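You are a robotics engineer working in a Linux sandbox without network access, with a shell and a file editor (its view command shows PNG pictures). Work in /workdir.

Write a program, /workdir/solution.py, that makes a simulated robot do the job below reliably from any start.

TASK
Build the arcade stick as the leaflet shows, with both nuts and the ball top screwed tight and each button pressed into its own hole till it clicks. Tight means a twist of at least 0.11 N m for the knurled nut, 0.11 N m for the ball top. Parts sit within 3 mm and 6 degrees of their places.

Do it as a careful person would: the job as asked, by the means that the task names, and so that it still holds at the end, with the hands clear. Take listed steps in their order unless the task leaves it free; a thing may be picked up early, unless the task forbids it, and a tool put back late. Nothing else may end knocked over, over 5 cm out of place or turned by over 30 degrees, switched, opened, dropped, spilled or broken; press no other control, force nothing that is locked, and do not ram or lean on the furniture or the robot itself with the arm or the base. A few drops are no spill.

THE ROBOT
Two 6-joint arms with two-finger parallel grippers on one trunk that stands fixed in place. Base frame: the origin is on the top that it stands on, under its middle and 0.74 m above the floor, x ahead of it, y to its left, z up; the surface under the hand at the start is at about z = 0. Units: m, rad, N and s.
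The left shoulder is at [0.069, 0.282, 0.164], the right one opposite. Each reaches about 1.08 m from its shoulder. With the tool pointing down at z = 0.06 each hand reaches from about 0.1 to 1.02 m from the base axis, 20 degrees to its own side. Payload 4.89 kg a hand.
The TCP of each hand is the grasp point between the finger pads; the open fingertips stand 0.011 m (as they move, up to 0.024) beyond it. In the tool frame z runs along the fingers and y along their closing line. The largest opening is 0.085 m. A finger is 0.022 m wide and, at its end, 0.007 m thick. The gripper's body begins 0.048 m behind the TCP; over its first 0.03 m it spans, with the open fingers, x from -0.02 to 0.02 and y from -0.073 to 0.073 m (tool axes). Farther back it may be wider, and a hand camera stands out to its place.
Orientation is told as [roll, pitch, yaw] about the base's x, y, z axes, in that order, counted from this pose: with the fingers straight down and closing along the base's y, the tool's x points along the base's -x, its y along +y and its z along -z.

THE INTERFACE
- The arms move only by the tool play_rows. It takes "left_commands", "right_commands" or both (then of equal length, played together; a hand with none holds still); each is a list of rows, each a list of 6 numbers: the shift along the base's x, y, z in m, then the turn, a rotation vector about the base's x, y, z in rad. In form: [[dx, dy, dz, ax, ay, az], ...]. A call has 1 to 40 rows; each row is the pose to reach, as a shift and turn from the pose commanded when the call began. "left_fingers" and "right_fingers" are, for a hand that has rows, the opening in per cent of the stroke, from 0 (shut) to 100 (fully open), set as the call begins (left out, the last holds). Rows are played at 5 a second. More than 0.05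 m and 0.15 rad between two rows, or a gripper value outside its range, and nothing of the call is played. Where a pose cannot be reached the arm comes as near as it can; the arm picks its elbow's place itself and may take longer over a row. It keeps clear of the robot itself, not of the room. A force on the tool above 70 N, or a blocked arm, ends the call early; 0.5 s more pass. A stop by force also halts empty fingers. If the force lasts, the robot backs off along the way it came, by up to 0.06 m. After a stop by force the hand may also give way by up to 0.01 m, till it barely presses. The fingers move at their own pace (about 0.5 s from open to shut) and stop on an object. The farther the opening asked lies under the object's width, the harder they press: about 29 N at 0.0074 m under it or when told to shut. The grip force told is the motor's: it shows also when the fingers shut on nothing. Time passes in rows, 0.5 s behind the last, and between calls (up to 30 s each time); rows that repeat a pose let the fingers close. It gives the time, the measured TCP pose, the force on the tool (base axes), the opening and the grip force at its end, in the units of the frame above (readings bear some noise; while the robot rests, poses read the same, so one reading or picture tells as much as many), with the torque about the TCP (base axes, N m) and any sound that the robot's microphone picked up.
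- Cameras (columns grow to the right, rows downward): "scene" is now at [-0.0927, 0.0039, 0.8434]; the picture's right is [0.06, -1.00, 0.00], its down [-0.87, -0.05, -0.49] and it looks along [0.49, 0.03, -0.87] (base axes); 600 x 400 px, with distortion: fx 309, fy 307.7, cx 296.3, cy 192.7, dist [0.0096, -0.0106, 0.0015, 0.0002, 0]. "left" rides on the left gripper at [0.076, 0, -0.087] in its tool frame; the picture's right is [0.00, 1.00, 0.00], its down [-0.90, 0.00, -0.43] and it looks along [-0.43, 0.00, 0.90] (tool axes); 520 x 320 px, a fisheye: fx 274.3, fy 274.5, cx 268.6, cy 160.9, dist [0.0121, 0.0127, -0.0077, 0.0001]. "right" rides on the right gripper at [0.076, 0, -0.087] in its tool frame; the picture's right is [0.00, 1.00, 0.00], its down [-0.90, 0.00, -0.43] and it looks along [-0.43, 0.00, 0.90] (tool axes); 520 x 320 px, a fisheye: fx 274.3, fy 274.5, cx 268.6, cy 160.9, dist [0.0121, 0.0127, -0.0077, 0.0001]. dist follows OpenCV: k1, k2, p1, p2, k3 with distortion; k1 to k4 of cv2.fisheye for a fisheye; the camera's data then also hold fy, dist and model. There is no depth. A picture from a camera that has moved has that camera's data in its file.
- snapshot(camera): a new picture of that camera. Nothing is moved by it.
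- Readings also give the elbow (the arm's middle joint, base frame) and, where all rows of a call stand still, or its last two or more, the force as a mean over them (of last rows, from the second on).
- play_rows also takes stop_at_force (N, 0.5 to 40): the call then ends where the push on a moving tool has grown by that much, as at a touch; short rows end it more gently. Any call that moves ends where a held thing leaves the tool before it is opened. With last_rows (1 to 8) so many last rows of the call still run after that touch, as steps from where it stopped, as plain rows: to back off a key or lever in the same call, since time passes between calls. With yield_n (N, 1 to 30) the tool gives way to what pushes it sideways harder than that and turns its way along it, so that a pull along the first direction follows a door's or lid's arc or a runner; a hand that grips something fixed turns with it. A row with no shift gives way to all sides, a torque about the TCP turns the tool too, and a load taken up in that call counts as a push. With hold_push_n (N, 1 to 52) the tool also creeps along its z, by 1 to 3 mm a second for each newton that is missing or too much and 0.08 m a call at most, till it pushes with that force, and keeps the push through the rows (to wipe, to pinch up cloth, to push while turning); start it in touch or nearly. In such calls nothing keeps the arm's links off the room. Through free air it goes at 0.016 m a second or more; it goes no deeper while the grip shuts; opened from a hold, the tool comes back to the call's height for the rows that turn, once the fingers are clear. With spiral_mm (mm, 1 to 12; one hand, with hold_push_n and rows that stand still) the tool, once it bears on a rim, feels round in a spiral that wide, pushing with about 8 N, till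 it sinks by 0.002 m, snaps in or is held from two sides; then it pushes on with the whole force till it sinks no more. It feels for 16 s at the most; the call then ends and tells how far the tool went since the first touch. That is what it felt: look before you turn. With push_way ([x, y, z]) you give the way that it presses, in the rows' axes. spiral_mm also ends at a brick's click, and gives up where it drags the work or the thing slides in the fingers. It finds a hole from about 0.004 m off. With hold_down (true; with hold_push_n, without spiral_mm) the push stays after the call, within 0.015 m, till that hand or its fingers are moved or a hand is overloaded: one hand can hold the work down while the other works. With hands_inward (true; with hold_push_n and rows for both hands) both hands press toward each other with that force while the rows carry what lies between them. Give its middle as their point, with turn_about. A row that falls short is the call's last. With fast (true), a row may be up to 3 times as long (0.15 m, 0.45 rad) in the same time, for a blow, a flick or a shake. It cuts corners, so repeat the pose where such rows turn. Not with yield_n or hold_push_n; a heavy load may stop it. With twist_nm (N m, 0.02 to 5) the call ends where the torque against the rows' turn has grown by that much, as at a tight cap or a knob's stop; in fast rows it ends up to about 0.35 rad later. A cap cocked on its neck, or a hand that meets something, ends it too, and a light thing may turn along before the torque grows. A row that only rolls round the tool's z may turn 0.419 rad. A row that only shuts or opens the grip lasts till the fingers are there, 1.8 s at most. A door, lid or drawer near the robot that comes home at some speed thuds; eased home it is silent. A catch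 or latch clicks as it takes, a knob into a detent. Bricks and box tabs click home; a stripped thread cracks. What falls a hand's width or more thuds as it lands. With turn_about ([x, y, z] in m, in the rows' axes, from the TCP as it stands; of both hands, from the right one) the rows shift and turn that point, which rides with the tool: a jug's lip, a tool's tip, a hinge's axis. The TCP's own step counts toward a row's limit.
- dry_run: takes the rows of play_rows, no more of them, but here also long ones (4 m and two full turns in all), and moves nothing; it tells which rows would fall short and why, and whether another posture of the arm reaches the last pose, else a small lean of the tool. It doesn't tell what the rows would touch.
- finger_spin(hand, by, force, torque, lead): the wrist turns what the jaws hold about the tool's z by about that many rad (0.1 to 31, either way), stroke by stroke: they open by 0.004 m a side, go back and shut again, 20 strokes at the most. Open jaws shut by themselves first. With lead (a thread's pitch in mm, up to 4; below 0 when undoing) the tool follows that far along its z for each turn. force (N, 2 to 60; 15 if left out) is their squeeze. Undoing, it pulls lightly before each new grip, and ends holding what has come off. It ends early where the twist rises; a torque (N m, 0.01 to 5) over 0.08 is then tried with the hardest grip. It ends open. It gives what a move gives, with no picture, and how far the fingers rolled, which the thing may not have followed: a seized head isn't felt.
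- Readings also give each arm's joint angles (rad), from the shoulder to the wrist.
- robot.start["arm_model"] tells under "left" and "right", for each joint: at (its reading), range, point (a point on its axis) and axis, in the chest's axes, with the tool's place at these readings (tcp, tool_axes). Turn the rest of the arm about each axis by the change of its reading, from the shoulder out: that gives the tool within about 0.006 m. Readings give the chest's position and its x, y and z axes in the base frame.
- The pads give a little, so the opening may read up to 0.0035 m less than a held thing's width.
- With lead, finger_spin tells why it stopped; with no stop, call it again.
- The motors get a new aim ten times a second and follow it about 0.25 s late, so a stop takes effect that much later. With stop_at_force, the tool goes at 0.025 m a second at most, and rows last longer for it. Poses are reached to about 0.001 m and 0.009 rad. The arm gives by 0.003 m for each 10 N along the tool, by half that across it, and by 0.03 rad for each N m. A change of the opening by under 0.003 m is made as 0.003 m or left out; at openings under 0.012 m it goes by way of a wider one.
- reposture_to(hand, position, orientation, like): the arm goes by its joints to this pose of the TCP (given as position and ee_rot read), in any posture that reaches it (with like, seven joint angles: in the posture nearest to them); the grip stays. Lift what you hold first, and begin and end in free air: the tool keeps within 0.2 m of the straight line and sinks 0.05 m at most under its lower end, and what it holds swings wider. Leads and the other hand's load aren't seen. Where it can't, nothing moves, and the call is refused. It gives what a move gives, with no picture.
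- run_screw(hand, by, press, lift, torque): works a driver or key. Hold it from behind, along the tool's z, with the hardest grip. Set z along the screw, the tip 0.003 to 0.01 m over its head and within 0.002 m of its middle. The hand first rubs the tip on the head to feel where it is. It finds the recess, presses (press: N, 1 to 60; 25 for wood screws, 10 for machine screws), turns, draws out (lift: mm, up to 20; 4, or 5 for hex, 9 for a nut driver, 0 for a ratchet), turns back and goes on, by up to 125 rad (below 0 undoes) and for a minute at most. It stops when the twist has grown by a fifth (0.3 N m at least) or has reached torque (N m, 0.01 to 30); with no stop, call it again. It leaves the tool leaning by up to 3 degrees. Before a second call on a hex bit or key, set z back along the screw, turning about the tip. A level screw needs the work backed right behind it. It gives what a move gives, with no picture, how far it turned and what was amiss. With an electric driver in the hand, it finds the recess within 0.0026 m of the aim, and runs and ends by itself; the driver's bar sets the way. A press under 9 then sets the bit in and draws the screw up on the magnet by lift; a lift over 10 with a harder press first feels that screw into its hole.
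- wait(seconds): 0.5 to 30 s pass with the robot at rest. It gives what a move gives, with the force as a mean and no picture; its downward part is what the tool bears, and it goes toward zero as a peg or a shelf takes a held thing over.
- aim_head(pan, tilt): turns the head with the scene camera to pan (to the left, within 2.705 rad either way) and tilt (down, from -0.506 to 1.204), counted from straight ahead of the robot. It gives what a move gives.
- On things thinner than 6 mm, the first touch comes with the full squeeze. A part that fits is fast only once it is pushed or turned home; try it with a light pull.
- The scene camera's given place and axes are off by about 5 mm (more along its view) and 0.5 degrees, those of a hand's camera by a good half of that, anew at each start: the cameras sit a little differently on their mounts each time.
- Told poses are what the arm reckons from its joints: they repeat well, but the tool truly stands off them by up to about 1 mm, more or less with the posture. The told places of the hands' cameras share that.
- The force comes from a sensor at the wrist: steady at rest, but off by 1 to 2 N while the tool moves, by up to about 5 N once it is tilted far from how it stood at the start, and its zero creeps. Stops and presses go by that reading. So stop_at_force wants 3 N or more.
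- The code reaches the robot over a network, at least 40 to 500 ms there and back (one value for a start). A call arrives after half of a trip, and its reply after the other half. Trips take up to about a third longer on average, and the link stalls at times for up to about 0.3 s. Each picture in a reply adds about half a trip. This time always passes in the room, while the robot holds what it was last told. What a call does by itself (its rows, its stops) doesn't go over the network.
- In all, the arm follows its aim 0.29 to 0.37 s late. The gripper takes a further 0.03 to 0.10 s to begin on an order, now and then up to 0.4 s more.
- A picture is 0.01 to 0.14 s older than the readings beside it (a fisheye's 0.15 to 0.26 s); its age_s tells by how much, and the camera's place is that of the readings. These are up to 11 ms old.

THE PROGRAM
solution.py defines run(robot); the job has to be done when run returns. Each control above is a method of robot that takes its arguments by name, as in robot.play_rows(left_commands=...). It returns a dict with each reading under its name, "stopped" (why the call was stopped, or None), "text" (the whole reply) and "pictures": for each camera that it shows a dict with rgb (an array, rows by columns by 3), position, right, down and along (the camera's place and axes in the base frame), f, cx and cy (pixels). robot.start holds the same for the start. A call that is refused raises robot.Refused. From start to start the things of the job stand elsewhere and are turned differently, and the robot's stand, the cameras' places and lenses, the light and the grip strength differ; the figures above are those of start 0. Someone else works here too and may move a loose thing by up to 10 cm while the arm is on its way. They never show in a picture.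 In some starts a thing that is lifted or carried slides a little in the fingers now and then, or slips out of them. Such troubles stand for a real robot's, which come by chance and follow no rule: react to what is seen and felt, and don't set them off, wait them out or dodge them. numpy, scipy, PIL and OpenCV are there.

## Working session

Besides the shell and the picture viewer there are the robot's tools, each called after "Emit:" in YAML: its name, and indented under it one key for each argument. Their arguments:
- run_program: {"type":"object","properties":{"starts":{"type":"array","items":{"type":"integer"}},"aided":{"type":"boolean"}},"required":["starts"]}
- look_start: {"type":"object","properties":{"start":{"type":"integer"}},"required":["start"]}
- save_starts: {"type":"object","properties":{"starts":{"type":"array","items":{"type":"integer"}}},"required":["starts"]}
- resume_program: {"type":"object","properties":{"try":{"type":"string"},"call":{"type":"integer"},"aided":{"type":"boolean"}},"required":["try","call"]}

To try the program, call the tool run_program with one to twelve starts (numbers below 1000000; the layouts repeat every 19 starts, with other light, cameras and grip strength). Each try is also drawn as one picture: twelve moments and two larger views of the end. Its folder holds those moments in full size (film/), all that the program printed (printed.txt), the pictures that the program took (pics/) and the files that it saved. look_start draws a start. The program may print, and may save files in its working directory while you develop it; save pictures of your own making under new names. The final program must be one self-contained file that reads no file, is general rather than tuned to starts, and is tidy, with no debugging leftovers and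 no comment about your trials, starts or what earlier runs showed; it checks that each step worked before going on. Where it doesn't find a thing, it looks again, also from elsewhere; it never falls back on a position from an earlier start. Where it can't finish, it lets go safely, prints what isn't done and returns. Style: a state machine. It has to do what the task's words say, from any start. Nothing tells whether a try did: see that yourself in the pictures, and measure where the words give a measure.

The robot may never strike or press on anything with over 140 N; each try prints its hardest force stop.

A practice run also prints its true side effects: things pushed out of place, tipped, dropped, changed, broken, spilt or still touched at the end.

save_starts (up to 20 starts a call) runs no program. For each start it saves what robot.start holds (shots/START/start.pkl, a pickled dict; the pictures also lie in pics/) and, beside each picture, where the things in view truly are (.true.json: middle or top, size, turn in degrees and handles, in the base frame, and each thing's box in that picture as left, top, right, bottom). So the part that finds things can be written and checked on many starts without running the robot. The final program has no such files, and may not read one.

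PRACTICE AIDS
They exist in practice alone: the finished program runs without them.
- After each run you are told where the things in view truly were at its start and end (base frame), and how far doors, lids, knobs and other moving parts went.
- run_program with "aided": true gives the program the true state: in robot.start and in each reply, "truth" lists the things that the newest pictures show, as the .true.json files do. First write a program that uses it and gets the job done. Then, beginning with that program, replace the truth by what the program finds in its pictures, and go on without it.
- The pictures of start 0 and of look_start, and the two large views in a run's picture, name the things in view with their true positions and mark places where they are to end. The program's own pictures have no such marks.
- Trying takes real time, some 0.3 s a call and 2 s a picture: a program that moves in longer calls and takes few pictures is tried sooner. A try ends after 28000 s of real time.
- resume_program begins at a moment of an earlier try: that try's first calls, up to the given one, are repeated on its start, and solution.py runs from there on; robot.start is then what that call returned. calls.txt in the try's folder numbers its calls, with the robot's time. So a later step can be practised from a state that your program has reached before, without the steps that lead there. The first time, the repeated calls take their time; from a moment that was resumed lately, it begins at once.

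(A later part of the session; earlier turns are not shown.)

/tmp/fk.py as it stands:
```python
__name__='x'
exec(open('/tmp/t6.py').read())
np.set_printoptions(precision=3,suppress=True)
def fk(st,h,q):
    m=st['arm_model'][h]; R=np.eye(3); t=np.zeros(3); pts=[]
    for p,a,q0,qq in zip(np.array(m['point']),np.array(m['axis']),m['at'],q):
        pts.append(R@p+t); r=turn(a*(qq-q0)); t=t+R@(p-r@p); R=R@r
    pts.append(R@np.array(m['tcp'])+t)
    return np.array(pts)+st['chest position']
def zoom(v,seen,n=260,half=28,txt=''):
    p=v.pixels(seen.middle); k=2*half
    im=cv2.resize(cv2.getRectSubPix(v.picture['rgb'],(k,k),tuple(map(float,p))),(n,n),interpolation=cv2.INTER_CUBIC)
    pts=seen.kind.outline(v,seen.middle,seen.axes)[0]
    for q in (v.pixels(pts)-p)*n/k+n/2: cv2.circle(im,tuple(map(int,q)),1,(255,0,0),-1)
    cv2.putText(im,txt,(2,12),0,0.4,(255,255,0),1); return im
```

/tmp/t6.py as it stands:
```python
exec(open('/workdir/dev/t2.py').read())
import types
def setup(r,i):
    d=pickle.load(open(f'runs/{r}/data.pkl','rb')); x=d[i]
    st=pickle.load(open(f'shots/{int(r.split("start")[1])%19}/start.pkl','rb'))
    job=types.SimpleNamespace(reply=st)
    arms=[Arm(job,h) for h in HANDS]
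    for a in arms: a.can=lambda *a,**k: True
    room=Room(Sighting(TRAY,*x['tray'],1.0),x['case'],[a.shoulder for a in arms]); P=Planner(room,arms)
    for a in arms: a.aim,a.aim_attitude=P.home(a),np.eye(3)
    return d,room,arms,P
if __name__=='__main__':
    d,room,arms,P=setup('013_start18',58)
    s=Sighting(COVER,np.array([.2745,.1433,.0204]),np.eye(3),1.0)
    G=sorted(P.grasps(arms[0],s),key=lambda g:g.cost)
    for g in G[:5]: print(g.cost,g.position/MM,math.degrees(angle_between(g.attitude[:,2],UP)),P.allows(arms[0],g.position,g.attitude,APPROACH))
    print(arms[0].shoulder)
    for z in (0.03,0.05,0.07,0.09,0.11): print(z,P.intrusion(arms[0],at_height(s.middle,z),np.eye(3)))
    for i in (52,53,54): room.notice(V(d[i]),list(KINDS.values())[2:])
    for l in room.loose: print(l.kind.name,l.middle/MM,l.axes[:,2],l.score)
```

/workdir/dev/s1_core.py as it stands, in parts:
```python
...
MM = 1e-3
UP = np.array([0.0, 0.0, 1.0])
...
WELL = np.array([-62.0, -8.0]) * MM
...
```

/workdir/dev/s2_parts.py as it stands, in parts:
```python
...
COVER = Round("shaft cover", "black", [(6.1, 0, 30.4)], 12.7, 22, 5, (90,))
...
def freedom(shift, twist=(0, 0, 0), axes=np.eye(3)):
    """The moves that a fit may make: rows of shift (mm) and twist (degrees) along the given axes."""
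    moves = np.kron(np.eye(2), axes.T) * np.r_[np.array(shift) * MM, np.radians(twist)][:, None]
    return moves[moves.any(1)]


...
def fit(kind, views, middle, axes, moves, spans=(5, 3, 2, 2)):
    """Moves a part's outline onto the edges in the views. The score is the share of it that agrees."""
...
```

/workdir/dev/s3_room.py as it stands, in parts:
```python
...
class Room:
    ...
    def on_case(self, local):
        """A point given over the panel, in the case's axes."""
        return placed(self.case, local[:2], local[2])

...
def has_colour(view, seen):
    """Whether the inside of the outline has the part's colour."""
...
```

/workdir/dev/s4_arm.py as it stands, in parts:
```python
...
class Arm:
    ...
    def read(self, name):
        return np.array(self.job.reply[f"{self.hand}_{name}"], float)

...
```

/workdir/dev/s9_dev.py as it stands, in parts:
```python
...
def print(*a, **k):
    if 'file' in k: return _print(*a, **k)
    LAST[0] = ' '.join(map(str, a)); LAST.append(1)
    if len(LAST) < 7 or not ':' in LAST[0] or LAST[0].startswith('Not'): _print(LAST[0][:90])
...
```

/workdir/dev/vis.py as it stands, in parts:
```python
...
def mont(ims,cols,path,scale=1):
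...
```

Emit:
run_program:
  starts: [5718,7605,7606,7608,7610,7612,7614,7616,7618,7600,7603,7613]

```text
start 5718: the program ran to its end; ended at 1666 s after 730 calls; force stops 0; side effects: none; picture: runs/030_start5718/film.png
truly, at the start (base frame, m): arcade stick case middle [0.32, -0.1, 0.034], turned -90.0 degrees; lever unit middle [0.335, 0.101, 0.041], turned -31.0 degrees; shaft cover middle [0.206, 0.249, 0.02], turned -90.0 degrees; dust washer middle [0.33, 0.2, 0.018], turned -90.0 degrees; knurled nut middle [0.201, 0.101, 0.012], turned 69.0 degrees; knurled nut middle [0.191, 0.162, 0.012], turned -20.0 degrees; ball top middle [0.43, 0.226, 0.021], turned 8.0 degrees; small start button middle [0.436, -0.227, 0.019], turned -151.0 degrees; green arcade button middle [0.397, -0.429, 0.019], turned 143.0 degrees; yellow arcade button middle [0.32, -0.285, 0.019], turned -90.0 degrees; red arcade button middle [0.202, -0.338, 0.019], turned -46.0 degrees; blue arcade button middle [0.245, -0.285, 0.019], turned -90.0 degrees; orange arcade button middle [0.343, -0.43, 0.019], turned 85.0 degrees; arcade stick leaflet middle [0.575, -0.1, 0.133], turned -90.0 degrees; grey job tray middle [0.32, -0.1, 0.011], turned -90.0 degrees
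truly, at the end (base frame, m): arcade stick case middle [0.318, -0.099, 0.034], turned -89.0 degrees; lever unit middle [0.31, -0.037, 0.059], turned -89.0 degrees; shaft cover middle [0.31, -0.037, 0.071], turned -85.0 degrees; dust washer middle [0.31, -0.038, 0.057], turned -78.0 degrees; knurled nut middle [0.349, -0.036, 0.062], turned 96.0 degrees; knurled nut middle [0.269, -0.037, 0.062], turned -13.0 degrees; ball top middle [0.31, -0.037, 0.104], turned -52.0 degrees; small start button middle [0.376, -0.094, 0.047], turned -130.0 degrees; green arcade button middle [0.327, -0.121, 0.047], turned -168.0 degrees; yellow arcade button middle [0.339, -0.157, 0.047], turned -60.0 degrees; red arcade button middle [0.336, -0.194, 0.047], turned -67.0 degrees; white arcade button middle [0.288, -0.121, 0.047], turned -164.0 degrees; blue arcade button middle [0.3, -0.158, 0.047], turned -65.0 degrees; orange arcade button middle [0.297, -0.195, 0.047], turned 120.0 degrees; microfibre cloth middle [0.403, 0.372, 0.019], its own corners [[0.393, 0.439, 0.001], [0.293, 0.373, 0.01], [0.329, 0.352, 0.049], [0.546, 0.372, 0.001]], 28% lying open; arcade stick leaflet middle [0.575, -0.1, 0.133], turned -90.0 degrees
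pick: the left arm stopped short (stopped in row 4 (left hand): the held thing left the to
pick: the fingers closed to 0.0 mm on the orange button
The arcade stick is built.

start 7605: the program ran to its end; ended at 1446 s after 611 calls; force stops 0; side effects: none; picture: runs/030_start7605/film.png
truly, at the start (base frame, m): arcade stick case middle [0.37, -0.05, 0.034], turned -90.0 degrees; lever unit middle [0.42, 0.15, 0.041], turned -90.0 degrees; shaft cover middle [0.273, 0.291, 0.02], turned -169.0 degrees; dust washer middle [0.38, 0.25, 0.018], turned -90.0 degrees; knurled nut middle [0.237, 0.165, 0.012], turned -48.0 degrees; knurled nut middle [0.252, 0.253, 0.012], turned -93.0 degrees; ball top middle [0.568, 0.3, 0.017], turned 46.0 degrees; small start button middle [0.418, -0.237, 0.019], turned -172.0 degrees; green arcade button middle [0.491, -0.315, 0.019], turned 51.0 degrees; yellow arcade button middle [0.37, -0.235, 0.019], turned -90.0 degrees; red arcade button middle [0.285, -0.312, 0.019], turned 87.0 degrees; white arcade button middle [0.302, -0.459, 0.014], turned 39.0 degrees; blue arcade button middle [0.157, -0.245, 0.014], turned -114.0 degrees; orange arcade button middle [0.412, -0.386, 0.019], turned -32.0 degrees; arcade stick leaflet middle [0.625, -0.05, 0.133], turned -90.0 degrees; microfibre cloth middle [0.453, 0.422, 0.019], its own corners [[0.443, 0.489, 0.001], [0.343, 0.423, 0.01], [0.379, 0.401, 0.049], [0.596, 0.422, 0.001]], 28% lying open
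truly, at the end (base frame, m): arcade stick case middle [0.369, -0.05, 0.034], turned -89.0 degrees; lever unit middle [0.359, 0.012, 0.059], turned -89.0 degrees; shaft cover middle [0.359, 0.012, 0.071], turned -171.0 degrees; dust washer middle [0.359, 0.012, 0.057], turned -89.0 degrees; knurled nut middle [0.32, 0.012, 0.062], turned -52.0 degrees; knurled nut middle [0.4, 0.013, 0.062], turned -99.0 degrees; ball top middle [0.359, 0.012, 0.104], turned -49.0 degrees; small start button middle [0.427, -0.045, 0.047], turned -142.0 degrees; green arcade button middle [0.377, -0.072, 0.047], turned 91.0 degrees; yellow arcade button middle [0.389, -0.108, 0.047], turned -70.0 degrees; red arcade button middle [0.386, -0.145, 0.047], turned 117.0 degrees; white arcade button middle [0.338, -0.072, 0.047], turned 119.0 degrees; blue arcade button middle [0.35, -0.109, 0.047], turned -103.0 degrees; orange arcade button middle [0.347, -0.146, 0.047], turned 21.0 degrees; microfibre cloth middle [0.453, 0.422, 0.019], its own corners [[0.443, 0.489, 0.001], [0.343, 0.423, 0.01], [0.379, 0.401, 0.049], [0.596, 0.422, 0.001]], 28% lying open; grey job tray middle [0.37, -0.05, 0.011], turned -90.0 degrees
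The arcade stick is built.

start 7606: the program ran to its end; ended at 1601 s after 649 calls; force stops 0; side effects: none; picture: runs/030_start7606/film.png
truly, at the start (base frame, m): arcade stick case middle [0.37, -0.05, 0.034], turned -90.0 degrees; lever unit middle [0.46, 0.147, 0.041], turned 3.0 degrees; shaft cover middle [0.317, 0.345, 0.015], turned -160.0 degrees; dust washer middle [0.38, 0.25, 0.018], turned -90.0 degrees; knurled nut middle [0.322, 0.172, 0.012], turned 37.0 degrees; knurled nut middle [0.16, 0.176, 0.007], turned 132.0 degrees; ball top middle [0.43, 0.242, 0.022], turned 87.0 degrees; small start button middle [0.419, -0.25, 0.019], turned -54.0 degrees; green arcade button middle [0.455, -0.327, 0.019], turned 3.0 degrees; yellow arcade button middle [0.492, -0.096, 0.019], turned 100.0 degrees; red arcade button middle [0.295, -0.299, 0.019], turned -90.0 degrees; white arcade button middle [0.312, -0.379, 0.019], turned 89.0 degrees; blue arcade button middle [0.295, -0.235, 0.019], turned -90.0 degrees; orange arcade button middle [0.345, -0.321, 0.019], turned -2.0 degrees; arcade stick leaflet middle [0.625, -0.05, 0.133], turned -90.0 degrees; microfibre cloth middle [0.453, 0.422, 0.019], its own corners [[0.443, 0.489, 0.001], [0.343, 0.423, 0.01], [0.379, 0.401, 0.049], [0.596, 0.422, 0.001]], 28% lying open
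truly, at the end (base frame, m): arcade stick case middle [0.368, -0.049, 0.034], turned -89.0 degrees; lever unit middle [0.359, 0.013, 0.059], turned 91.0 degrees; shaft cover middle [0.358, 0.013, 0.071], turned -179.0 degrees; dust washer middle [0.358, 0.013, 0.057], turned -89.0 degrees; knurled nut middle [0.399, 0.014, 0.062], turned 45.0 degrees; knurled nut middle [0.319, 0.012, 0.062], turned 160.0 degrees; ball top middle [0.359, 0.013, 0.104], turned -171.0 degrees; small start button middle [0.426, -0.044, 0.047], turned -21.0 degrees; green arcade button middle [0.377, -0.071, 0.047], turned 39.0 degrees; yellow arcade button middle [0.389, -0.108, 0.047], turned 111.0 degrees; red arcade button middle [0.386, -0.145, 0.047], turned -60.0 degrees; white arcade button middle [0.338, -0.071, 0.047], turned 149.0 degrees; blue arcade button middle [0.35, -0.108, 0.047], turned -68.0 degrees; orange arcade button middle [0.347, -0.145, 0.047], turned 36.0 degrees; microfibre cloth middle [0.453, 0.422, 0.019], its own corners [[0.443, 0.489, 0.001], [0.343, 0.423, 0.01], [0.379, 0.401, 0.049], [0.596, 0.422, 0.001]], 28% lying open; grey job tray middle [0.37, -0.05, 0.011], turned -90.0 degrees
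carry: the ball top has slid in the fingers
The arcade stick is built.

start 7608: the program ran to its end; ended at 1424 s after 627 calls; force stops 0; side effects: none; picture: runs/030_start7608/film.png
truly, at the start (base frame, m): arcade stick case middle [0.32, -0.05, 0.034], turned -90.0 degrees; lever unit middle [0.323, 0.167, 0.041], turned 0.0 degrees; shaft cover middle [0.16, 0.297, 0.015], turned -144.0 degrees; dust washer middle [0.33, 0.25, 0.018], turned -90.0 degrees; knurled nut middle [0.25, 0.135, 0.012], turned -90.0 degrees; knurled nut middle [0.267, 0.292, 0.012], turned 180.0 degrees; ball top middle [0.44, 0.274, 0.021], turned -27.0 degrees; small start button middle [0.412, -0.27, 0.019], turned 100.0 degrees; green arcade button middle [0.413, -0.32, 0.019], turned -84.0 degrees; yellow arcade button middle [0.412, -0.216, 0.019], turned 173.0 degrees; red arcade button middle [0.245, -0.299, 0.019], turned -90.0 degrees; white arcade button middle [0.245, -0.363, 0.019], turned -90.0 degrees; blue arcade button middle [0.214, -0.24, 0.019], turned 160.0 degrees; orange arcade button middle [0.343, -0.332, 0.019], turned -72.0 degrees; arcade stick leaflet middle [0.575, -0.05, 0.133], turned -90.0 degrees; microfibre cloth middle [0.403, 0.422, 0.019], its own corners [[0.393, 0.489, 0.001], [0.293, 0.423, 0.01], [0.329, 0.401, 0.049], [0.546, 0.422, 0.001]], 28% lying open
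truly, at the end (base frame, m): arcade stick case middle [0.318, -0.047, 0.034], turned -90.0 degrees; lever unit middle [0.309, 0.015, 0.059], turned 91.0 degrees; shaft cover middle [0.309, 0.015, 0.071], turned -134.0 degrees; dust washer middle [0.309, 0.016, 0.057], turned -90.0 degrees; knurled nut middle [0.349, 0.016, 0.062], turned -55.0 degrees; knurled nut middle [0.269, 0.015, 0.062], turned 79.0 degrees; ball top middle [0.309, 0.015, 0.104], turned -37.0 degrees; small start button middle [0.376, -0.042, 0.047], turned 130.0 degrees; green arcade button middle [0.326, -0.069, 0.047], turned -5.0 degrees; yellow arcade button middle [0.338, -0.105, 0.047], turned -117.0 degrees; red arcade button middle [0.335, -0.143, 0.047], turned -55.0 degrees; white arcade button middle [0.287, -0.069, 0.047], turned -23.0 degrees; blue arcade button middle [0.299, -0.106, 0.047], turned -180.0 degrees; orange arcade button middle [0.296, -0.143, 0.047], turned -34.0 degrees; microfibre cloth middle [0.403, 0.422, 0.019], its own corners [[0.393, 0.489, 0.001], [0.293, 0.423, 0.01], [0.329, 0.401, 0.049], [0.546, 0.422, 0.001]], 28% lying open; grey job tray middle [0.32, -0.05, 0.011], turned -90.0 degrees
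The arcade stick is built.

start 7610: the program ran to its end; ended at 1838 s after 812 calls; force stops 0; side effects: none; picture: runs/030_start7610/film.png
truly, at the start (base frame, m): arcade stick case middle [0.37, -0.05, 0.034], turned -90.0 degrees; lever unit middle [0.42, 0.15, 0.041], turned -90.0 degrees; shaft cover middle [0.304, 0.293, 0.02], turned 167.0 degrees; dust washer middle [0.38, 0.25, 0.018], turned -90.0 degrees; knurled nut middle [0.209, 0.152, 0.007], turned 124.0 degrees; knurled nut middle [0.252, 0.268, 0.012], turned 101.0 degrees; ball top middle [0.595, 0.339, 0.017], turned -68.0 degrees; small start button middle [0.321, -0.216, 0.019], turned 89.0 degrees; green arcade button middle [0.452, -0.328, 0.019], turned 48.0 degrees; yellow arcade button middle [0.48, -0.216, 0.019], turned -61.0 degrees; red arcade button middle [0.276, -0.303, 0.019], turned 159.0 degrees; white arcade button middle [0.316, -0.478, 0.014], turned 32.0 degrees; blue arcade button middle [0.269, -0.23, 0.019], turned -137.0 degrees; orange arcade button middle [0.387, -0.324, 0.019], turned 72.0 degrees; arcade stick leaflet middle [0.625, -0.05, 0.133], turned -90.0 degrees; grey job tray middle [0.37, -0.05, 0.011], turned -90.0 degrees
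truly, at the end (base frame, m): arcade stick case middle [0.368, -0.048, 0.034], turned -89.0 degrees; lever unit middle [0.359, 0.013, 0.059], turned -89.0 degrees; shaft cover middle [0.359, 0.013, 0.071], turned 169.0 degrees; dust washer middle [0.359, 0.013, 0.057], turned -89.0 degrees; knurled nut middle [0.399, 0.014, 0.062], turned 125.0 degrees; knurled nut middle [0.319, 0.013, 0.062], turned 86.0 degrees; ball top middle [0.359, 0.013, 0.104], turned -128.0 degrees; small start button middle [0.426, -0.043, 0.047], turned 59.0 degrees; green arcade button middle [0.376, -0.07, 0.047], turned 74.0 degrees; yellow arcade button middle [0.389, -0.107, 0.047], turned -41.0 degrees; red arcade button middle [0.386, -0.144, 0.047], turned -171.0 degrees; white arcade button middle [0.337, -0.071, 0.047], turned 99.0 degrees; blue arcade button middle [0.35, -0.107, 0.047], turned -114.0 degrees; orange arcade button middle [0.347, -0.145, 0.047], turned 111.0 degrees; microfibre cloth middle [0.453, 0.422, 0.019], its own corners [[0.443, 0.489, 0.001], [0.343, 0.423, 0.01], [0.379, 0.401, 0.049], [0.596, 0.422, 0.001]], 28% lying open; grey job tray middle [0.37, -0.05, 0.011], turned -90.0 degrees
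insert: the left arm stopped short (stopped in row 3 (left hand): the held thing left the 
The arcade stick is built.

start 7612: the program ran to its end; ended at 1852 s after 745 calls; force stops 0; side effects: none; picture: runs/030_start7612/film.png
truly, at the start (base frame, m): arcade stick case middle [0.37, 0.0, 0.034], turned -90.0 degrees; lever unit middle [0.427, 0.174, 0.041], turned 93.0 degrees; shaft cover middle [0.274, 0.332, 0.02], turned -56.0 degrees; dust washer middle [0.38, 0.3, 0.018], turned -90.0 degrees; knurled nut middle [0.3, 0.185, 0.012], turned -90.0 degrees; knurled nut middle [0.211, 0.271, 0.007], turned -34.0 degrees; ball top middle [0.57, 0.319, 0.017], turned -135.0 degrees; small start button middle [0.448, -0.215, 0.019], turned -90.0 degrees; green arcade button middle [0.486, -0.317, 0.019], turned -179.0 degrees; yellow arcade button middle [0.396, -0.19, 0.019], turned -109.0 degrees; red arcade button middle [0.248, -0.278, 0.019], turned 21.0 degrees; white arcade button middle [0.216, -0.401, 0.014], turned 93.0 degrees; blue arcade button middle [0.241, -0.186, 0.019], turned 61.0 degrees; orange arcade button middle [0.426, -0.307, 0.019], turned 127.0 degrees; arcade stick leaflet middle [0.625, 0.0, 0.133], turned -90.0 degrees; microfibre cloth middle [0.453, 0.472, 0.019], its own corners [[0.443, 0.539, 0.001], [0.343, 0.473, 0.01], [0.379, 0.451, 0.049], [0.596, 0.472, 0.001]], 28% lying open
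truly, at the end (base frame, m): arcade stick case middle [0.367, 0.001, 0.034], turned -89.0 degrees; lever unit middle [0.359, 0.062, 0.059], turned 91.0 degrees; shaft cover middle [0.358, 0.062, 0.071], turned -70.0 degrees; dust washer middle [0.359, 0.062, 0.057], turned -99.0 degrees; knurled nut middle [0.318, 0.062, 0.062], turned -59.0 degrees; knurled nut middle [0.398, 0.063, 0.062], turned -63.0 degrees; ball top middle [0.359, 0.062, 0.104], turned 28.0 degrees; small start button middle [0.425, 0.006, 0.047], turned -70.0 degrees; green arcade button middle [0.376, -0.021, 0.047], turned -127.0 degrees; yellow arcade button middle [0.389, -0.058, 0.047], turned -88.0 degrees; red arcade button middle [0.385, -0.095, 0.047], turned 54.0 degrees; white arcade button middle [0.337, -0.022, 0.047], turned 102.0 degrees; blue arcade button middle [0.35, -0.059, 0.047], turned 71.0 degrees; orange arcade button middle [0.346, -0.096, 0.047], turned 157.0 degrees; microfibre cloth middle [0.453, 0.472, 0.019], its own corners [[0.443, 0.539, 0.001], [0.343, 0.473, 0.01], [0.379, 0.451, 0.049], [0.596, 0.472, 0.001]], 28% lying open; grey job tray middle [0.37, 0.0, 0.011], turned -90.0 degrees
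pick: the fingers closed to 0.0 mm on the orange button
The arcade stick is built.

start 7614: the program ran to its end; ended at 1487 s after 619 calls; force stops 0; side effects: none; picture: runs/030_start7614/film.png
truly, at the start (base frame, m): arcade stick case middle [0.37, 0.0, 0.034], turned -90.0 degrees; lever unit middle [0.42, 0.2, 0.041], turned -90.0 degrees; shaft cover middle [0.237, 0.284, 0.02], turned 130.0 degrees; dust washer middle [0.38, 0.3, 0.018], turned -90.0 degrees; knurled nut middle [0.3, 0.185, 0.012], turned -90.0 degrees; knurled nut middle [0.226, 0.418, 0.007], turned -10.0 degrees; ball top middle [0.483, 0.359, 0.027], turned 127.0 degrees; small start button middle [0.482, -0.161, 0.019], turned 21.0 degrees; green arcade button middle [0.406, -0.305, 0.019], turned -153.0 degrees; yellow arcade button middle [0.375, -0.202, 0.019], turned -104.0 degrees; red arcade button middle [0.241, -0.245, 0.019], turned -69.0 degrees; white arcade button middle [0.244, -0.426, 0.014], turned 32.0 degrees; blue arcade button middle [0.268, -0.189, 0.019], turned 19.0 degrees; orange arcade button middle [0.494, -0.292, 0.019], turned -171.0 degrees; arcade stick leaflet middle [0.625, 0.0, 0.133], turned -90.0 degrees; microfibre cloth middle [0.453, 0.472, 0.019], its own corners [[0.443, 0.539, 0.001], [0.343, 0.473, 0.01], [0.379, 0.451, 0.049], [0.596, 0.472, 0.001]], 28% lying open
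truly, at the end (base frame, m): arcade stick case middle [0.368, 0.002, 0.034], turned -89.0 degrees; lever unit middle [0.359, 0.064, 0.059], turned -89.0 degrees; shaft cover middle [0.359, 0.063, 0.071], turned 137.0 degrees; dust washer middle [0.359, 0.063, 0.057], turned -99.0 degrees; knurled nut middle [0.319, 0.063, 0.062], turned -69.0 degrees; knurled nut middle [0.399, 0.064, 0.062], turned -14.0 degrees; ball top middle [0.359, 0.064, 0.104], turned 72.0 degrees; small start button middle [0.426, 0.007, 0.047], turned 37.0 degrees; green arcade button middle [0.376, -0.02, 0.047], turned -113.0 degrees; yellow arcade button middle [0.389, -0.057, 0.047], turned -83.0 degrees; red arcade button middle [0.385, -0.094, 0.047], turned -50.0 degrees; white arcade button middle [0.337, -0.021, 0.047], turned 72.0 degrees; blue arcade button middle [0.35, -0.058, 0.047], turned 31.0 degrees; orange arcade button middle [0.346, -0.095, 0.047], turned -141.0 degrees; microfibre cloth middle [0.453, 0.472, 0.019], its own corners [[0.443, 0.539, 0.001], [0.343, 0.473, 0.01], [0.379, 0.451, 0.049], [0.596, 0.472, 0.001]], 28% lying open; grey job tray middle [0.37, 0.0, 0.011], turned -90.0 degrees
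carry: the knurled nut has slid in the fingers
The arcade stick is built.

start 7616: the program ran to its end; ended at 1426 s after 611 calls; force stops 0; side effects: none; picture: runs/030_start7616/film.png
truly, at the start (base frame, m): arcade stick case middle [0.391, -0.032, 0.034], turned -97.0 degrees; lever unit middle [0.343, 0.17, 0.041], turned -81.0 degrees; shaft cover middle [0.265, 0.198, 0.02], turned 166.0 degrees; dust washer middle [0.378, 0.249, 0.018], turned -91.0 degrees; knurled nut middle [0.248, 0.145, 0.012], turned 179.0 degrees; knurled nut middle [0.284, 0.345, 0.007], turned 73.0 degrees; ball top middle [0.448, 0.232, 0.021], turned -136.0 degrees; small start button middle [0.474, -0.267, 0.019], turned -180.0 degrees; green arcade button middle [0.464, -0.365, 0.019], turned -153.0 degrees; yellow arcade button middle [0.385, -0.227, 0.019], turned 71.0 degrees; red arcade button middle [0.269, -0.329, 0.019], turned -104.0 degrees; white arcade button middle [0.287, -0.389, 0.019], turned 173.0 degrees; blue arcade button middle [0.277, -0.242, 0.019], turned 157.0 degrees; orange arcade button middle [0.353, -0.369, 0.019], turned -116.0 degrees; arcade stick leaflet middle [0.625, -0.05, 0.133], turned -90.0 degrees; microfibre cloth middle [0.453, 0.422, 0.019], its own corners [[0.443, 0.489, 0.001], [0.343, 0.423, 0.01], [0.379, 0.402, 0.049], [0.596, 0.422, 0.001]], 28% lying open
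truly, at the end (base frame, m): arcade stick case middle [0.389, -0.031, 0.034], turned -96.0 degrees; lever unit middle [0.387, 0.032, 0.059], turned -96.0 degrees; shaft cover middle [0.387, 0.032, 0.071], turned 179.0 degrees; dust washer middle [0.387, 0.032, 0.057], turned -97.0 degrees; knurled nut middle [0.428, 0.027, 0.062], turned 178.0 degrees; knurled nut middle [0.348, 0.036, 0.062], turned 27.0 degrees; ball top middle [0.387, 0.032, 0.104], turned -178.0 degrees; small start button middle [0.447, -0.033, 0.047], turned -150.0 degrees; green arcade button middle [0.395, -0.054, 0.047], turned -113.0 degrees; yellow arcade button middle [0.403, -0.092, 0.047], turned 91.0 degrees; red arcade button middle [0.395, -0.128, 0.047], turned -65.0 degrees; white arcade button middle [0.356, -0.049, 0.047], turned -127.0 degrees; blue arcade button middle [0.364, -0.088, 0.047], turned -177.0 degrees; orange arcade button middle [0.356, -0.124, 0.047], turned -66.0 degrees; microfibre cloth middle [0.453, 0.422, 0.019], its own corners [[0.443, 0.489, 0.001], [0.343, 0.423, 0.01], [0.379, 0.402, 0.049], [0.596, 0.422, 0.001]], 28% lying open; grey job tray middle [0.366, -0.051, 0.011], turned -91.0 degrees
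The arcade stick is built.

start 7618: the program ran to its end; ended at 1916 s after 785 calls; force stops 0; side effects: none; picture: runs/030_start7618/film.png
truly, at the start (base frame, m): arcade stick case middle [0.32, -0.1, 0.034], turned -90.0 degrees; lever unit middle [0.335, 0.101, 0.041], turned -31.0 degrees; shaft cover middle [0.206, 0.249, 0.02], turned -90.0 degrees; dust washer middle [0.33, 0.2, 0.018], turned -90.0 degrees; knurled nut middle [0.201, 0.101, 0.012], turned 69.0 degrees; knurled nut middle [0.191, 0.162, 0.012], turned -20.0 degrees; ball top middle [0.43, 0.226, 0.021], turned 8.0 degrees; small start button middle [0.436, -0.227, 0.019], turned -151.0 degrees; green arcade button middle [0.397, -0.429, 0.019], turned 143.0 degrees; yellow arcade button middle [0.32, -0.285, 0.019], turned -90.0 degrees; red arcade button middle [0.202, -0.338, 0.019], turned -46.0 degrees; blue arcade button middle [0.245, -0.285, 0.019], turned -90.0 degrees; orange arcade button middle [0.343, -0.43, 0.019], turned 85.0 degrees; arcade stick leaflet middle [0.575, -0.1, 0.133], turned -90.0 degrees; microfibre cloth middle [0.403, 0.372, 0.019], its own corners [[0.393, 0.439, 0.001], [0.293, 0.373, 0.01], [0.329, 0.351, 0.049], [0.546, 0.372, 0.001]], 28% lying open
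truly, at the end (base frame, m): arcade stick case middle [0.319, -0.099, 0.034], turned -89.0 degrees; lever unit middle [0.311, -0.038, 0.059], turned -89.0 degrees; shaft cover middle [0.31, -0.038, 0.071], turned -85.0 degrees; dust washer middle [0.311, -0.038, 0.057], turned -79.0 degrees; knurled nut middle [0.27, -0.038, 0.062], turned 117.0 degrees; knurled nut middle [0.35, -0.037, 0.062], turned -10.0 degrees; ball top middle [0.311, -0.038, 0.104], turned -55.0 degrees; small start button middle [0.377, -0.094, 0.047], turned -130.0 degrees; green arcade button middle [0.327, -0.121, 0.047], turned -155.0 degrees; yellow arcade button middle [0.339, -0.158, 0.047], turned -61.0 degrees; red arcade button middle [0.336, -0.195, 0.047], turned -66.0 degrees; white arcade button middle [0.288, -0.121, 0.047], turned -165.0 degrees; blue arcade button middle [0.3, -0.158, 0.047], turned -63.0 degrees; orange arcade button middle [0.297, -0.195, 0.047], turned 130.0 degrees; microfibre cloth middle [0.403, 0.372, 0.019], its own corners [[0.393, 0.439, 0.001], [0.293, 0.373, 0.01], [0.329, 0.351, 0.049], [0.546, 0.372, 0.001]], 28% lying open; arcade stick leaflet middle [0.575, -0.1, 0.133], turned -90.0 degrees
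pick: something is in the left hand's way
pick: something is in the left hand's way
The arcade stick is built.

start 7600: the program ran to its end; ended at 2478 s after 1094 calls; force stops 0; side effects: none; picture: runs/030_start7600/film.png
truly, at the start (base frame, m): arcade stick case middle [0.363, 0.0, 0.034], turned -91.0 degrees; lever unit middle [0.43, 0.214, 0.041], turned 72.0 degrees; shaft cover middle [0.285, 0.328, 0.02], turned -167.0 degrees; dust washer middle [0.376, 0.3, 0.018], turned -91.0 degrees; knurled nut middle [0.25, 0.185, 0.012], turned -116.0 degrees; knurled nut middle [0.25, 0.257, 0.012], turned -145.0 degrees; ball top middle [0.435, 0.313, 0.021], turned -19.0 degrees; small start button middle [0.489, 0.035, 0.019], turned -68.0 degrees; green arcade button middle [0.464, -0.312, 0.019], turned 59.0 degrees; yellow arcade button middle [0.36, -0.185, 0.019], turned -91.0 degrees; red arcade button middle [0.249, -0.235, 0.019], turned 115.0 degrees; white arcade button middle [0.241, -0.301, 0.019], turned 163.0 degrees; blue arcade button middle [0.285, -0.184, 0.019], turned -91.0 degrees; orange arcade button middle [0.39, -0.31, 0.019], turned 143.0 degrees; arcade stick leaflet middle [0.625, 0.0, 0.133], turned -90.0 degrees; microfibre cloth middle [0.453, 0.472, 0.019], its own corners [[0.443, 0.539, 0.001], [0.343, 0.473, 0.01], [0.379, 0.451, 0.049], [0.596, 0.472, 0.001]], 28% lying open
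truly, at the end (base frame, m): arcade stick case middle [0.361, 0.001, 0.034], turned -90.0 degrees; lever unit middle [0.354, 0.062, 0.059], turned 90.0 degrees; shaft cover middle [0.354, 0.062, 0.071], turned -178.0 degrees; dust washer middle [0.376, 0.3, 0.018], turned -91.0 degrees; knurled nut middle [0.394, 0.063, 0.062], turned -112.0 degrees; knurled nut middle [0.314, 0.063, 0.062], turned -143.0 degrees; ball top middle [0.435, 0.313, 0.021], turned -19.0 degrees; small start button middle [0.489, 0.035, 0.019], turned -68.0 degrees; green arcade button middle [0.464, -0.312, 0.019], turned 59.0 degrees; yellow arcade button middle [0.36, -0.185, 0.019], turned -91.0 degrees; red arcade button middle [0.249, -0.235, 0.019], turned 115.0 degrees; white arcade button middle [0.241, -0.301, 0.019], turned 163.0 degrees; blue arcade button middle [0.285, -0.184, 0.019], turned -91.0 degrees; orange arcade button middle [0.39, -0.31, 0.019], turned 143.0 degrees; microfibre cloth middle [0.453, 0.472, 0.019], its own corners [[0.443, 0.539, 0.001], [0.343, 0.473, 0.01], [0.379, 0.451, 0.049], [0.596, 0.472, 0.001]], 28% lying open; grey job tray middle [0.363, 0.0, 0.011], turned -91.0 degrees
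missing: the shaft cover is not in its place
search: the shaft cover is nowhere to be seen
search: the shaft cover is nowhere to be seen
pick: no way for the right arm
pick: the fingers closed to 0.0 mm on the shaft cover
Not done: shaft cover, dust washer, ball top, red button, yellow button, green button, sta

start 7603: the program ran to its end; ended at 1693 s after 714 calls; force stops 0; side effects: none; picture: runs/030_start7603/film.png
truly, at the start (base frame, m): arcade stick case middle [0.359, 0.02, 0.034], turned -180.0 degrees; lever unit middle [0.42, 0.15, 0.041], turned -90.0 degrees; shaft cover middle [0.234, 0.275, 0.02], turned 35.0 degrees; dust washer middle [0.381, 0.248, 0.018], turned -87.0 degrees; knurled nut middle [0.3, 0.135, 0.012], turned -90.0 degrees; knurled nut middle [0.283, 0.298, 0.012], turned 132.0 degrees; ball top middle [0.315, 0.241, 0.022], turned -99.0 degrees; small start button middle [0.351, -0.16, 0.019], turned 0.0 degrees; green arcade button middle [0.486, -0.34, 0.019], turned -25.0 degrees; yellow arcade button middle [0.431, -0.103, 0.019], turned -87.0 degrees; red arcade button middle [0.165, -0.299, 0.014], turned 75.0 degrees; white arcade button middle [0.206, -0.451, 0.014], turned -164.0 degrees; blue arcade button middle [0.295, -0.235, 0.019], turned -90.0 degrees; orange arcade button middle [0.407, -0.323, 0.019], turned 148.0 degrees; arcade stick leaflet middle [0.625, -0.05, 0.133], turned -90.0 degrees; microfibre cloth middle [0.453, 0.422, 0.019], its own corners [[0.443, 0.489, 0.001], [0.343, 0.423, 0.01], [0.379, 0.401, 0.049], [0.596, 0.422, 0.001]], 28% lying open
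truly, at the end (base frame, m): arcade stick case middle [0.357, 0.023, 0.034], turned -179.0 degrees; lever unit middle [0.419, 0.032, 0.059], turned -179.0 degrees; shaft cover middle [0.418, 0.032, 0.071], turned -54.0 degrees; dust washer middle [0.418, 0.032, 0.057], turned -164.0 degrees; knurled nut middle [0.42, -0.008, 0.062], turned -102.0 degrees; knurled nut middle [0.418, 0.072, 0.062], turned 106.0 degrees; ball top middle [0.419, 0.032, 0.104], turned -15.0 degrees; small start button middle [0.363, -0.035, 0.047], turned 9.0 degrees; green arcade button middle [0.335, 0.014, 0.047], turned 23.0 degrees; yellow arcade button middle [0.299, 0.001, 0.047], turned -81.0 degrees; red arcade button middle [0.262, 0.005, 0.047], turned 98.0 degrees; white arcade button middle [0.335, 0.053, 0.047], turned -104.0 degrees; blue arcade button middle [0.298, 0.04, 0.047], turned -54.0 degrees; orange arcade button middle [0.261, 0.044, 0.047], turned -155.0 degrees; microfibre cloth middle [0.453, 0.422, 0.019], its own corners [[0.443, 0.489, 0.001], [0.343, 0.423, 0.01], [0.379, 0.401, 0.049], [0.596, 0.422, 0.001]], 28% lying open; grey job tray middle [0.37, -0.05, 0.011], turned -90.0 degrees
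pick: the fingers closed to 0.0 mm on the red button
The arcade stick is built.

start 7613: the program ran to its end; ended at 1606 s after 727 calls; force stops 0; side effects: none; picture: runs/030_start7613/film.png
truly, at the start (base frame, m): arcade stick case middle [0.375, -0.022, 0.034], turned 8.0 degrees; lever unit middle [0.42, 0.15, 0.041], turned -90.0 degrees; shaft cover middle [0.208, 0.318, 0.015], turned 50.0 degrees; dust washer middle [0.38, 0.25, 0.018], turned -90.0 degrees; knurled nut middle [0.144, 0.155, 0.007], turned -52.0 degrees; knurled nut middle [0.311, 0.248, 0.012], turned 76.0 degrees; ball top middle [0.487, 0.336, 0.017], turned -3.0 degrees; small start button middle [0.448, -0.265, 0.019], turned -90.0 degrees; green arcade button middle [0.348, -0.331, 0.019], turned -143.0 degrees; yellow arcade button middle [0.348, -0.235, 0.019], turned -120.0 degrees; red arcade button middle [0.251, -0.298, 0.019], turned -136.0 degrees; white arcade button middle [0.188, -0.374, 0.014], turned 98.0 degrees; blue arcade button middle [0.24, -0.237, 0.019], turned 89.0 degrees; orange arcade button middle [0.422, -0.362, 0.019], turned -65.0 degrees; arcade stick leaflet middle [0.625, -0.05, 0.133], turned -90.0 degrees; microfibre cloth middle [0.453, 0.422, 0.019], its own corners [[0.443, 0.489, 0.001], [0.343, 0.423, 0.01], [0.379, 0.402, 0.049], [0.596, 0.422, 0.001]], 28% lying open
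truly, at the end (base frame, m): arcade stick case middle [0.374, -0.021, 0.034], turned 8.0 degrees; lever unit middle [0.314, -0.038, 0.059], turned -172.0 degrees; shaft cover middle [0.314, -0.038, 0.071], turned 13.0 degrees; dust washer middle [0.313, -0.039, 0.057], turned -165.0 degrees; knurled nut middle [0.308, 0.002, 0.062], turned -95.0 degrees; knurled nut middle [0.319, -0.077, 0.062], turned 15.0 degrees; ball top middle [0.314, -0.038, 0.104], turned 55.0 degrees; small start button middle [0.362, 0.036, 0.047], turned -53.0 degrees; green arcade button middle [0.395, -0.01, 0.047], turned -103.0 degrees; yellow arcade button middle [0.43, 0.007, 0.047], turned -100.0 degrees; red arcade button middle [0.467, 0.008, 0.047], turned -101.0 degrees; white arcade button middle [0.4, -0.049, 0.047], turned 116.0 degrees; blue arcade button middle [0.435, -0.032, 0.047], turned 99.0 degrees; orange arcade button middle [0.472, -0.031, 0.047], turned -22.0 degrees; microfibre cloth middle [0.453, 0.422, 0.019], its own corners [[0.443, 0.489, 0.001], [0.343, 0.423, 0.01], [0.379, 0.402, 0.049], [0.596, 0.422, 0.001]], 28% lying open; grey job tray middle [0.37, -0.05, 0.011], turned -90.0 degrees
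insert: the lever unit stopped at -21.9 mm
The arcade stick is built.
```

```bash
cd /workdir; grep -n -B8 -A14 'not in its place' runs/030_start7600/log.txt | cut -c1-190; echo; grep -l leant runs/030*/log.txt; for r in 7618 7613 7610 5718; do echo == $r; grep -B3 -A5 TROUBLE runs/030_start$r/log.txt | cut -c1-170; done
```

```text
28-    ['stopped: the twist at the wrist rose to the torque asked for'] rolled 3.159 z 82.8 w 24.8 F [ 0.6  0.2 -0.7]
29-167 t630 p38 c0 verify judge knurled nut [393.4  62.   62. ] ax [  0   0 100] s0.69 off [0.1 0.1 0.3] turned 38
30-177 t646 p41 c9 find shaft cover [284.9 327.5  20.4] ax [  0   0 100] s0.79
31-183 t664 p41 c1 pick w 12.4 tilt 0 held [ -0.3  -0.  -27. ]
32-186 t668 p42 c0 carry w 12.4 dx 0.4 shaft cover [  0.1   0.  -27. ] ax [  0   0 100] s0.60
33-    row 27 (left hand): touch z 97.8 w 12.4 F [ 0.9 -0.1  0.5]
34-191 t680 p42 c0 insert z 97.8
35-208 t712 p46 c1 verify missing
36:208 t712 p46 c0 missing TROUBLE  the shaft cover is not in its place
37-281 p68 refuted shaft cover [386.9  74.2  61.6] ax [-100    2    0] s0.48
38-307 p75 refuted shaft cover [317.2  78.   59.1] ax [-100   -1    0] s0.46
39-311 p76 refuted shaft cover [-12.5  66.3   6.1] ax [  6 100   0] s0.45
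40-344 p85 refuted shaft cover [ -13.3 -203.7    6.1] ax [   1 -100    0] s0.45
41-    the right forearm leant on something, up to 11 N z 240.0 w 22.4 F [-1.1  0.   0.5]
42-348 p85 refuted shaft cover [289.9 -42.5  11.3] ax [-88 -47   0] s0.48
43-369 p89 refuted shaft cover [-13.8 -67.7   6.1] ax [   0 -100    0] s0.44
44-379 p92 refuted shaft cover [370.4 -65.9  68.2] ax [  0   0 100] s0.41
45-379 t1102 p92 c0 search TROUBLE  the shaft cover is nowhere to be seen
46-398 p97 refuted shaft cover [439.  120.8  20.4] ax [  0   0 100] s0.48
47-455 p114 refuted shaft cover [387.1  74.2  61.6] ax [-100    3    0] s0.50
48-481 p121 refuted shaft cover [316.9  75.5  61.6] ax [-100   -1    0] s0.47
49-525 p134 refuted shaft cover [ -13.2 -203.3    6.1] ax [  0 100   0] s0.45
50-529 p134 refuted shaft cover [ 295.3 -122.7   11.3] ax [-100    4    0] s0.51

runs/030_start7600/log.txt
== 7618
89 t182 p23 c0 verify judge lever unit [312.1 -39.2  55.5] ax [  0   0 100] s0.73 off [ 0.6 -0.6  0. ] turned 0
99 t199 p26 c7 find knurled nut [190.6 161.5  11.4] ax [  0   0 100] s0.81
    row 21 (left hand): touch z 32.7 w 25.9 F [-1.  -1.   3.9]
102 t213 p26 c1 pick TROUBLE  something is in the left hand's way
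113 t233 p29 c8 find knurled nut [200.4 100.5  11.4] ax [  0   0 100] s0.84
119 t251 p29 c2 pick w 16.6 tilt 17 held [ -0.4   0.  -23.2]
126 t269 p30 c2 set_down at [358.  107.7  11.3] tilt 17
136 t283 p33 c6 find knurled nut [358.2 107.5  11.4] ax [  0   0 100] s0.71
142 t301 p33 c2 pick w 16.6 tilt 0 held [  0.2  -0.  -21.1]
--
159 t479 p35 c0 verify judge knurled nut [270.9 -38.1  62. ] ax [  0   0 100] s0.75 off [0.2 0.2 0.3] turned 37
169 t495 p38 c7 find knurled nut [190.4 161.4  11.4] ax [  0   0 100] s0.78
    row 21 (left hand): touch z 37.4 w 25.9 F [-0.4 -0.1  1.5]
172 t509 p38 c1 pick TROUBLE  something is in the left hand's way
183 t526 p41 c7 find knurled nut [190.3 161.5  11.4] ax [  0   0 100] s0.79
189 t545 p41 c1 pick w 15.1 tilt 17 held [  0.7  -0.  -22.2]
    row 11 (left hand): touch z 33.0 w 15.1 F [0.4 0.  1.8]
196 t563 p42 c3 set_down at [304.1 106.1  11.5] tilt 17
206 t579 p45 c8 find knurled nut [304.5 105.8  11.4] ax [  0   0 100] s0.77
== 7613
81 t136 p22 c0 carry w 9.0 dx -1.6 lever unit [ -1.7  -0.  -27.6] ax [  0   0 100] s0.24
    row 18 (left hand): touch z 91.3 w 9.0 F [-0.1  0.8 -1.3]
    the left: [0.0009, 0.0, -0.0002]; row 5 (left hand): sank/held z 90.7 w 9.0 F [-1.2  1.5 -1.8]
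88 t154 p22 c0 insert TROUBLE  the lever unit stopped at -21.9 mm
    row 7 (left hand): touch z 72.9 w 9.0 F [-0.4  0.9 -0.7]
95 t169 p23 c3 set_down at [295.7 123.8  45.3] tilt 0
105 t179 p26 c5 find lever unit [295.4 123.2  37.2] ax [  0   0 100] s0.92
111 t192 p26 c0 pick w 9.0 tilt 0 held [ -0.4   0.  -27.6]
114 t195 p27 c0 carry w 9.0 dx 0.1 lever unit [ -0.3  -0.  -27.6] ax [  0   0 100] s0.28
== 7610
164 t468 p37 c1 pick w 15.3 tilt 0 held [ -0.1  -0.  -21.7]
167 t471 p38 c0 carry w 15.3 dx 0.6 knurled nut [  0.6  -0.  -21.7] ax [  0   0 100] s0.61
    row 3 (left hand): the held thing left the tool z 98.3 w 0.0 F [-1.  -0.2  0.5]
169 t474 p38 c0 insert TROUBLE  the left arm stopped short (stopped in row 3 (left hand): the held thing left the tool; the commanded pose is
173 t480 p39 c0 verify judge knurled nut [401.8  12.   66.8] ax [  0   0 100] s0.84 off [0.1 0.1 5.1] turned 0
173 t480 p39 c0 judge regrip
    [] rolled 19.024 z 85.1 w 24.9 F [-0.8  0.3  0.2]
    ['stopped: the twist at the wrist rose to the torque asked for'] rolled 18.134 z 82.6 w 24.9 F [-0.8 -0.1  0.3]
183 t637 p40 c0 verify judge knurled nut [400.6  12.8  62.3] ax [  0   0 100] s0.86 off [-0.1 -0.   0.6] turned 37
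== 5718
115 t218 p28 c2 set_down at [316.1 104.1  11.6] tilt 17
125 t232 p31 c7 find knurled nut [316.9 103.5  11.4] ax [  0   0 100] s0.77
    row 4 (left hand): the held thing left the tool z 82.9 w 0.0 F [ 0.3 -0.2 -1.3]
131 t247 p31 c1 pick TROUBLE  the left arm stopped short (stopped in row 4 (left hand): the held thing left the tool; the commanded pose is
145 t269 p35 c7 find knurled nut [316.8 103.1  11.4] ax [  0   0 100] s0.77
151 t284 p35 c1 pick w 15.2 tilt 0 held [  0.   -0.  -21.2]
154 t287 p36 c0 carry w 15.2 dx -0.1 knurled nut [ -0.    0.  -21.2] ax [  0   0 100] s0.58
    row 7 (left hand): touch z 87.9 w 15.2 F [-0.2  0.1 -0.4]
159 t295 p36 c0 insert z 87.9
--
521 t1346 p90 c0 press 
524 t1349 p91 c0 verify judge
534 t1361 p94 c2 find orange button [ 344.1 -429.6   18.2] ax [  0   0 100] s0.79
538 t1372 p94 c1 pick TROUBLE  the fingers closed to 0.0 mm on the orange button
549 p97 refuted orange button [ 344.1 -429.6   18.2] ax [  0   0 100] s0.79
559 t1397 p100 c3 find orange button [ 401.7 -391.5   18.2] ax [  0   0 100] s0.80
565 t1412 p100 c1 pick w 33.3 tilt 0 held [  0.   -0.  -28.2]
568 t1415 p101 c0 carry w 33.3 dx -0.3 orange button [ -0.3   0.  -28.2] ax [  0   0 100] s0.64
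573 t1423 p101 c0 insert z 87.7
```

```bash
cd /workdir; grep -h 'verify judge shaft' runs/0[23]*/log.txt | sed 's/.* s0/0/' | awk '{print $1}' | sort -n | head -20 | tr '\n' ' '; echo; grep -h 'verify judge dust' runs/0[23]*/log.txt | sed 's/.* s0/0/' | awk '{print $1}' | sort -n | head -12 | tr '\n' ' '; echo; grep -h 'verify judge lever' runs/0[23]*/log.txt | sed 's/.* s0/0/' | awk '{print $1}' | sort -n | head -12 | tr '\n' ' '; echo;  grep -h 'verify judge knurl' runs/0[23]*/log.txt | sed 's/.* s0/0/' | awk '{print $1}' | sort -n | head -12 | tr '\n' ' '
```

```text
0.47 0.52 0.52 0.54 0.55 0.55 0.57 0.58 0.61 0.62 0.65 0.67 0.67 0.67 0.68 0.69 0.70 0.70 0.70 0.70 
0.50 0.67 0.80 0.83 0.84 0.84 0.84 0.85 0.85 0.85 0.85 0.86 
0.45 0.47 0.48 0.51 0.51 0.51 0.52 0.53 0.53 0.53 0.54 0.54 
0.62 0.62 0.65 0.66 0.66 0.66 0.68 0.69 0.69 0.69 0.70 0.70 
```

```bash
cd /workdir; cat > /tmp/v1.py <<'E'
exec(open('/tmp/fk.py').read())
d,room,arms,P=setup('030_start7600',43)
ims=[]
for i in range(42,46):
    x=d[i]; v=V(x); room.case=d[min(i+1,len(d)-1)]['case']
    seat=room.on_case([*WELL,2.5*MM+COVER.foot])
    for rise in np.arange(0,0.02,3.2*MM):
        s=fit(COVER,[v],seat+rise*UP,np.eye(3),freedom((0.4,0.4,3)),(4,3,2))
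        print(i,x['tag'],round(rise/MM,1),(s.middle-seat)/MM,round(s.score,2),has_colour(v,s))
    s=fit(COVER,[v],seat,np.eye(3),freedom((0.4,0.4,3)),(4,3,2))
    ims.append(zoom(v,s,n=400,half=50,txt='%d %.2f'%(i,s.score)))
mont(ims,4,'/tmp/a.png')
E
python3 /tmp/v1.py
```

```text
42 verify 0.0 [ 0.232 -0.279  0.391] 0.46 False
42 verify 3.2 [ 0.196 -0.36   1.005] 0.45 False
42 verify 6.4 [ 0.161 -0.436  1.524] 0.44 False
42 verify 9.6 [ 0.318  0.009 15.143] 0.26 False
42 verify 12.8 [ 0.325 -0.098 15.647] 0.28 False
42 verify 16.0 [ 0.309 -0.193 16.098] 0.28 False
42 verify 19.2 [ 0.288 -0.28  16.532] 0.28 False
43 verify 0.0 [-0.081 -0.27  -0.575] 0.86 False
43 verify 3.2 [-0.024 -0.334 -0.165] 0.86 False
43 verify 6.4 [ 0.033 -0.392  0.135] 0.86 False
43 verify 9.6 [ 0.079 -0.439  0.532] 0.85 False
43 verify 12.8 [-0.096 -0.242  9.902] 0.44 False
43 verify 16.0 [-0.107 -0.221 13.653] 0.38 True
43 verify 19.2 [-0.103 -0.214 16.85 ] 0.34 False
44 verify 0.0 [ 0.303 -0.297  0.723] 0.53 False
44 verify 3.2 [ 0.249 -0.38   1.565] 0.53 False
44 verify 6.4 [ 0.19  -0.453  2.326] 0.52 False
44 verify 9.6 [ 0.132 -0.539  2.937] 0.51 False
44 verify 12.8 [ 0.067 -0.618  3.513] 0.49 False
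44 verify 16.0 [ 0.478  0.086 24.195] 0.38 False
44 verify 19.2 [ 0.435 -0.017 24.693] 0.4 False
45 verify 0.0 [-0.085 -0.247 -0.482] 0.84 False
45 verify 3.2 [-0.014 -0.323  0.062] 0.83 False
45 verify 6.4 [ 0.055 -0.397  0.57 ] 0.83 False
45 verify 9.6 [ 0.122 -0.472  1.01 ] 0.82 False
45 verify 12.8 [ 0.171 -0.527  1.672] 0.79 False
45 verify 16.0 [-0.083 -0.237 13.573] 0.38 False
45 verify 19.2 [-0.085 -0.229 16.987] 0.34 False
```

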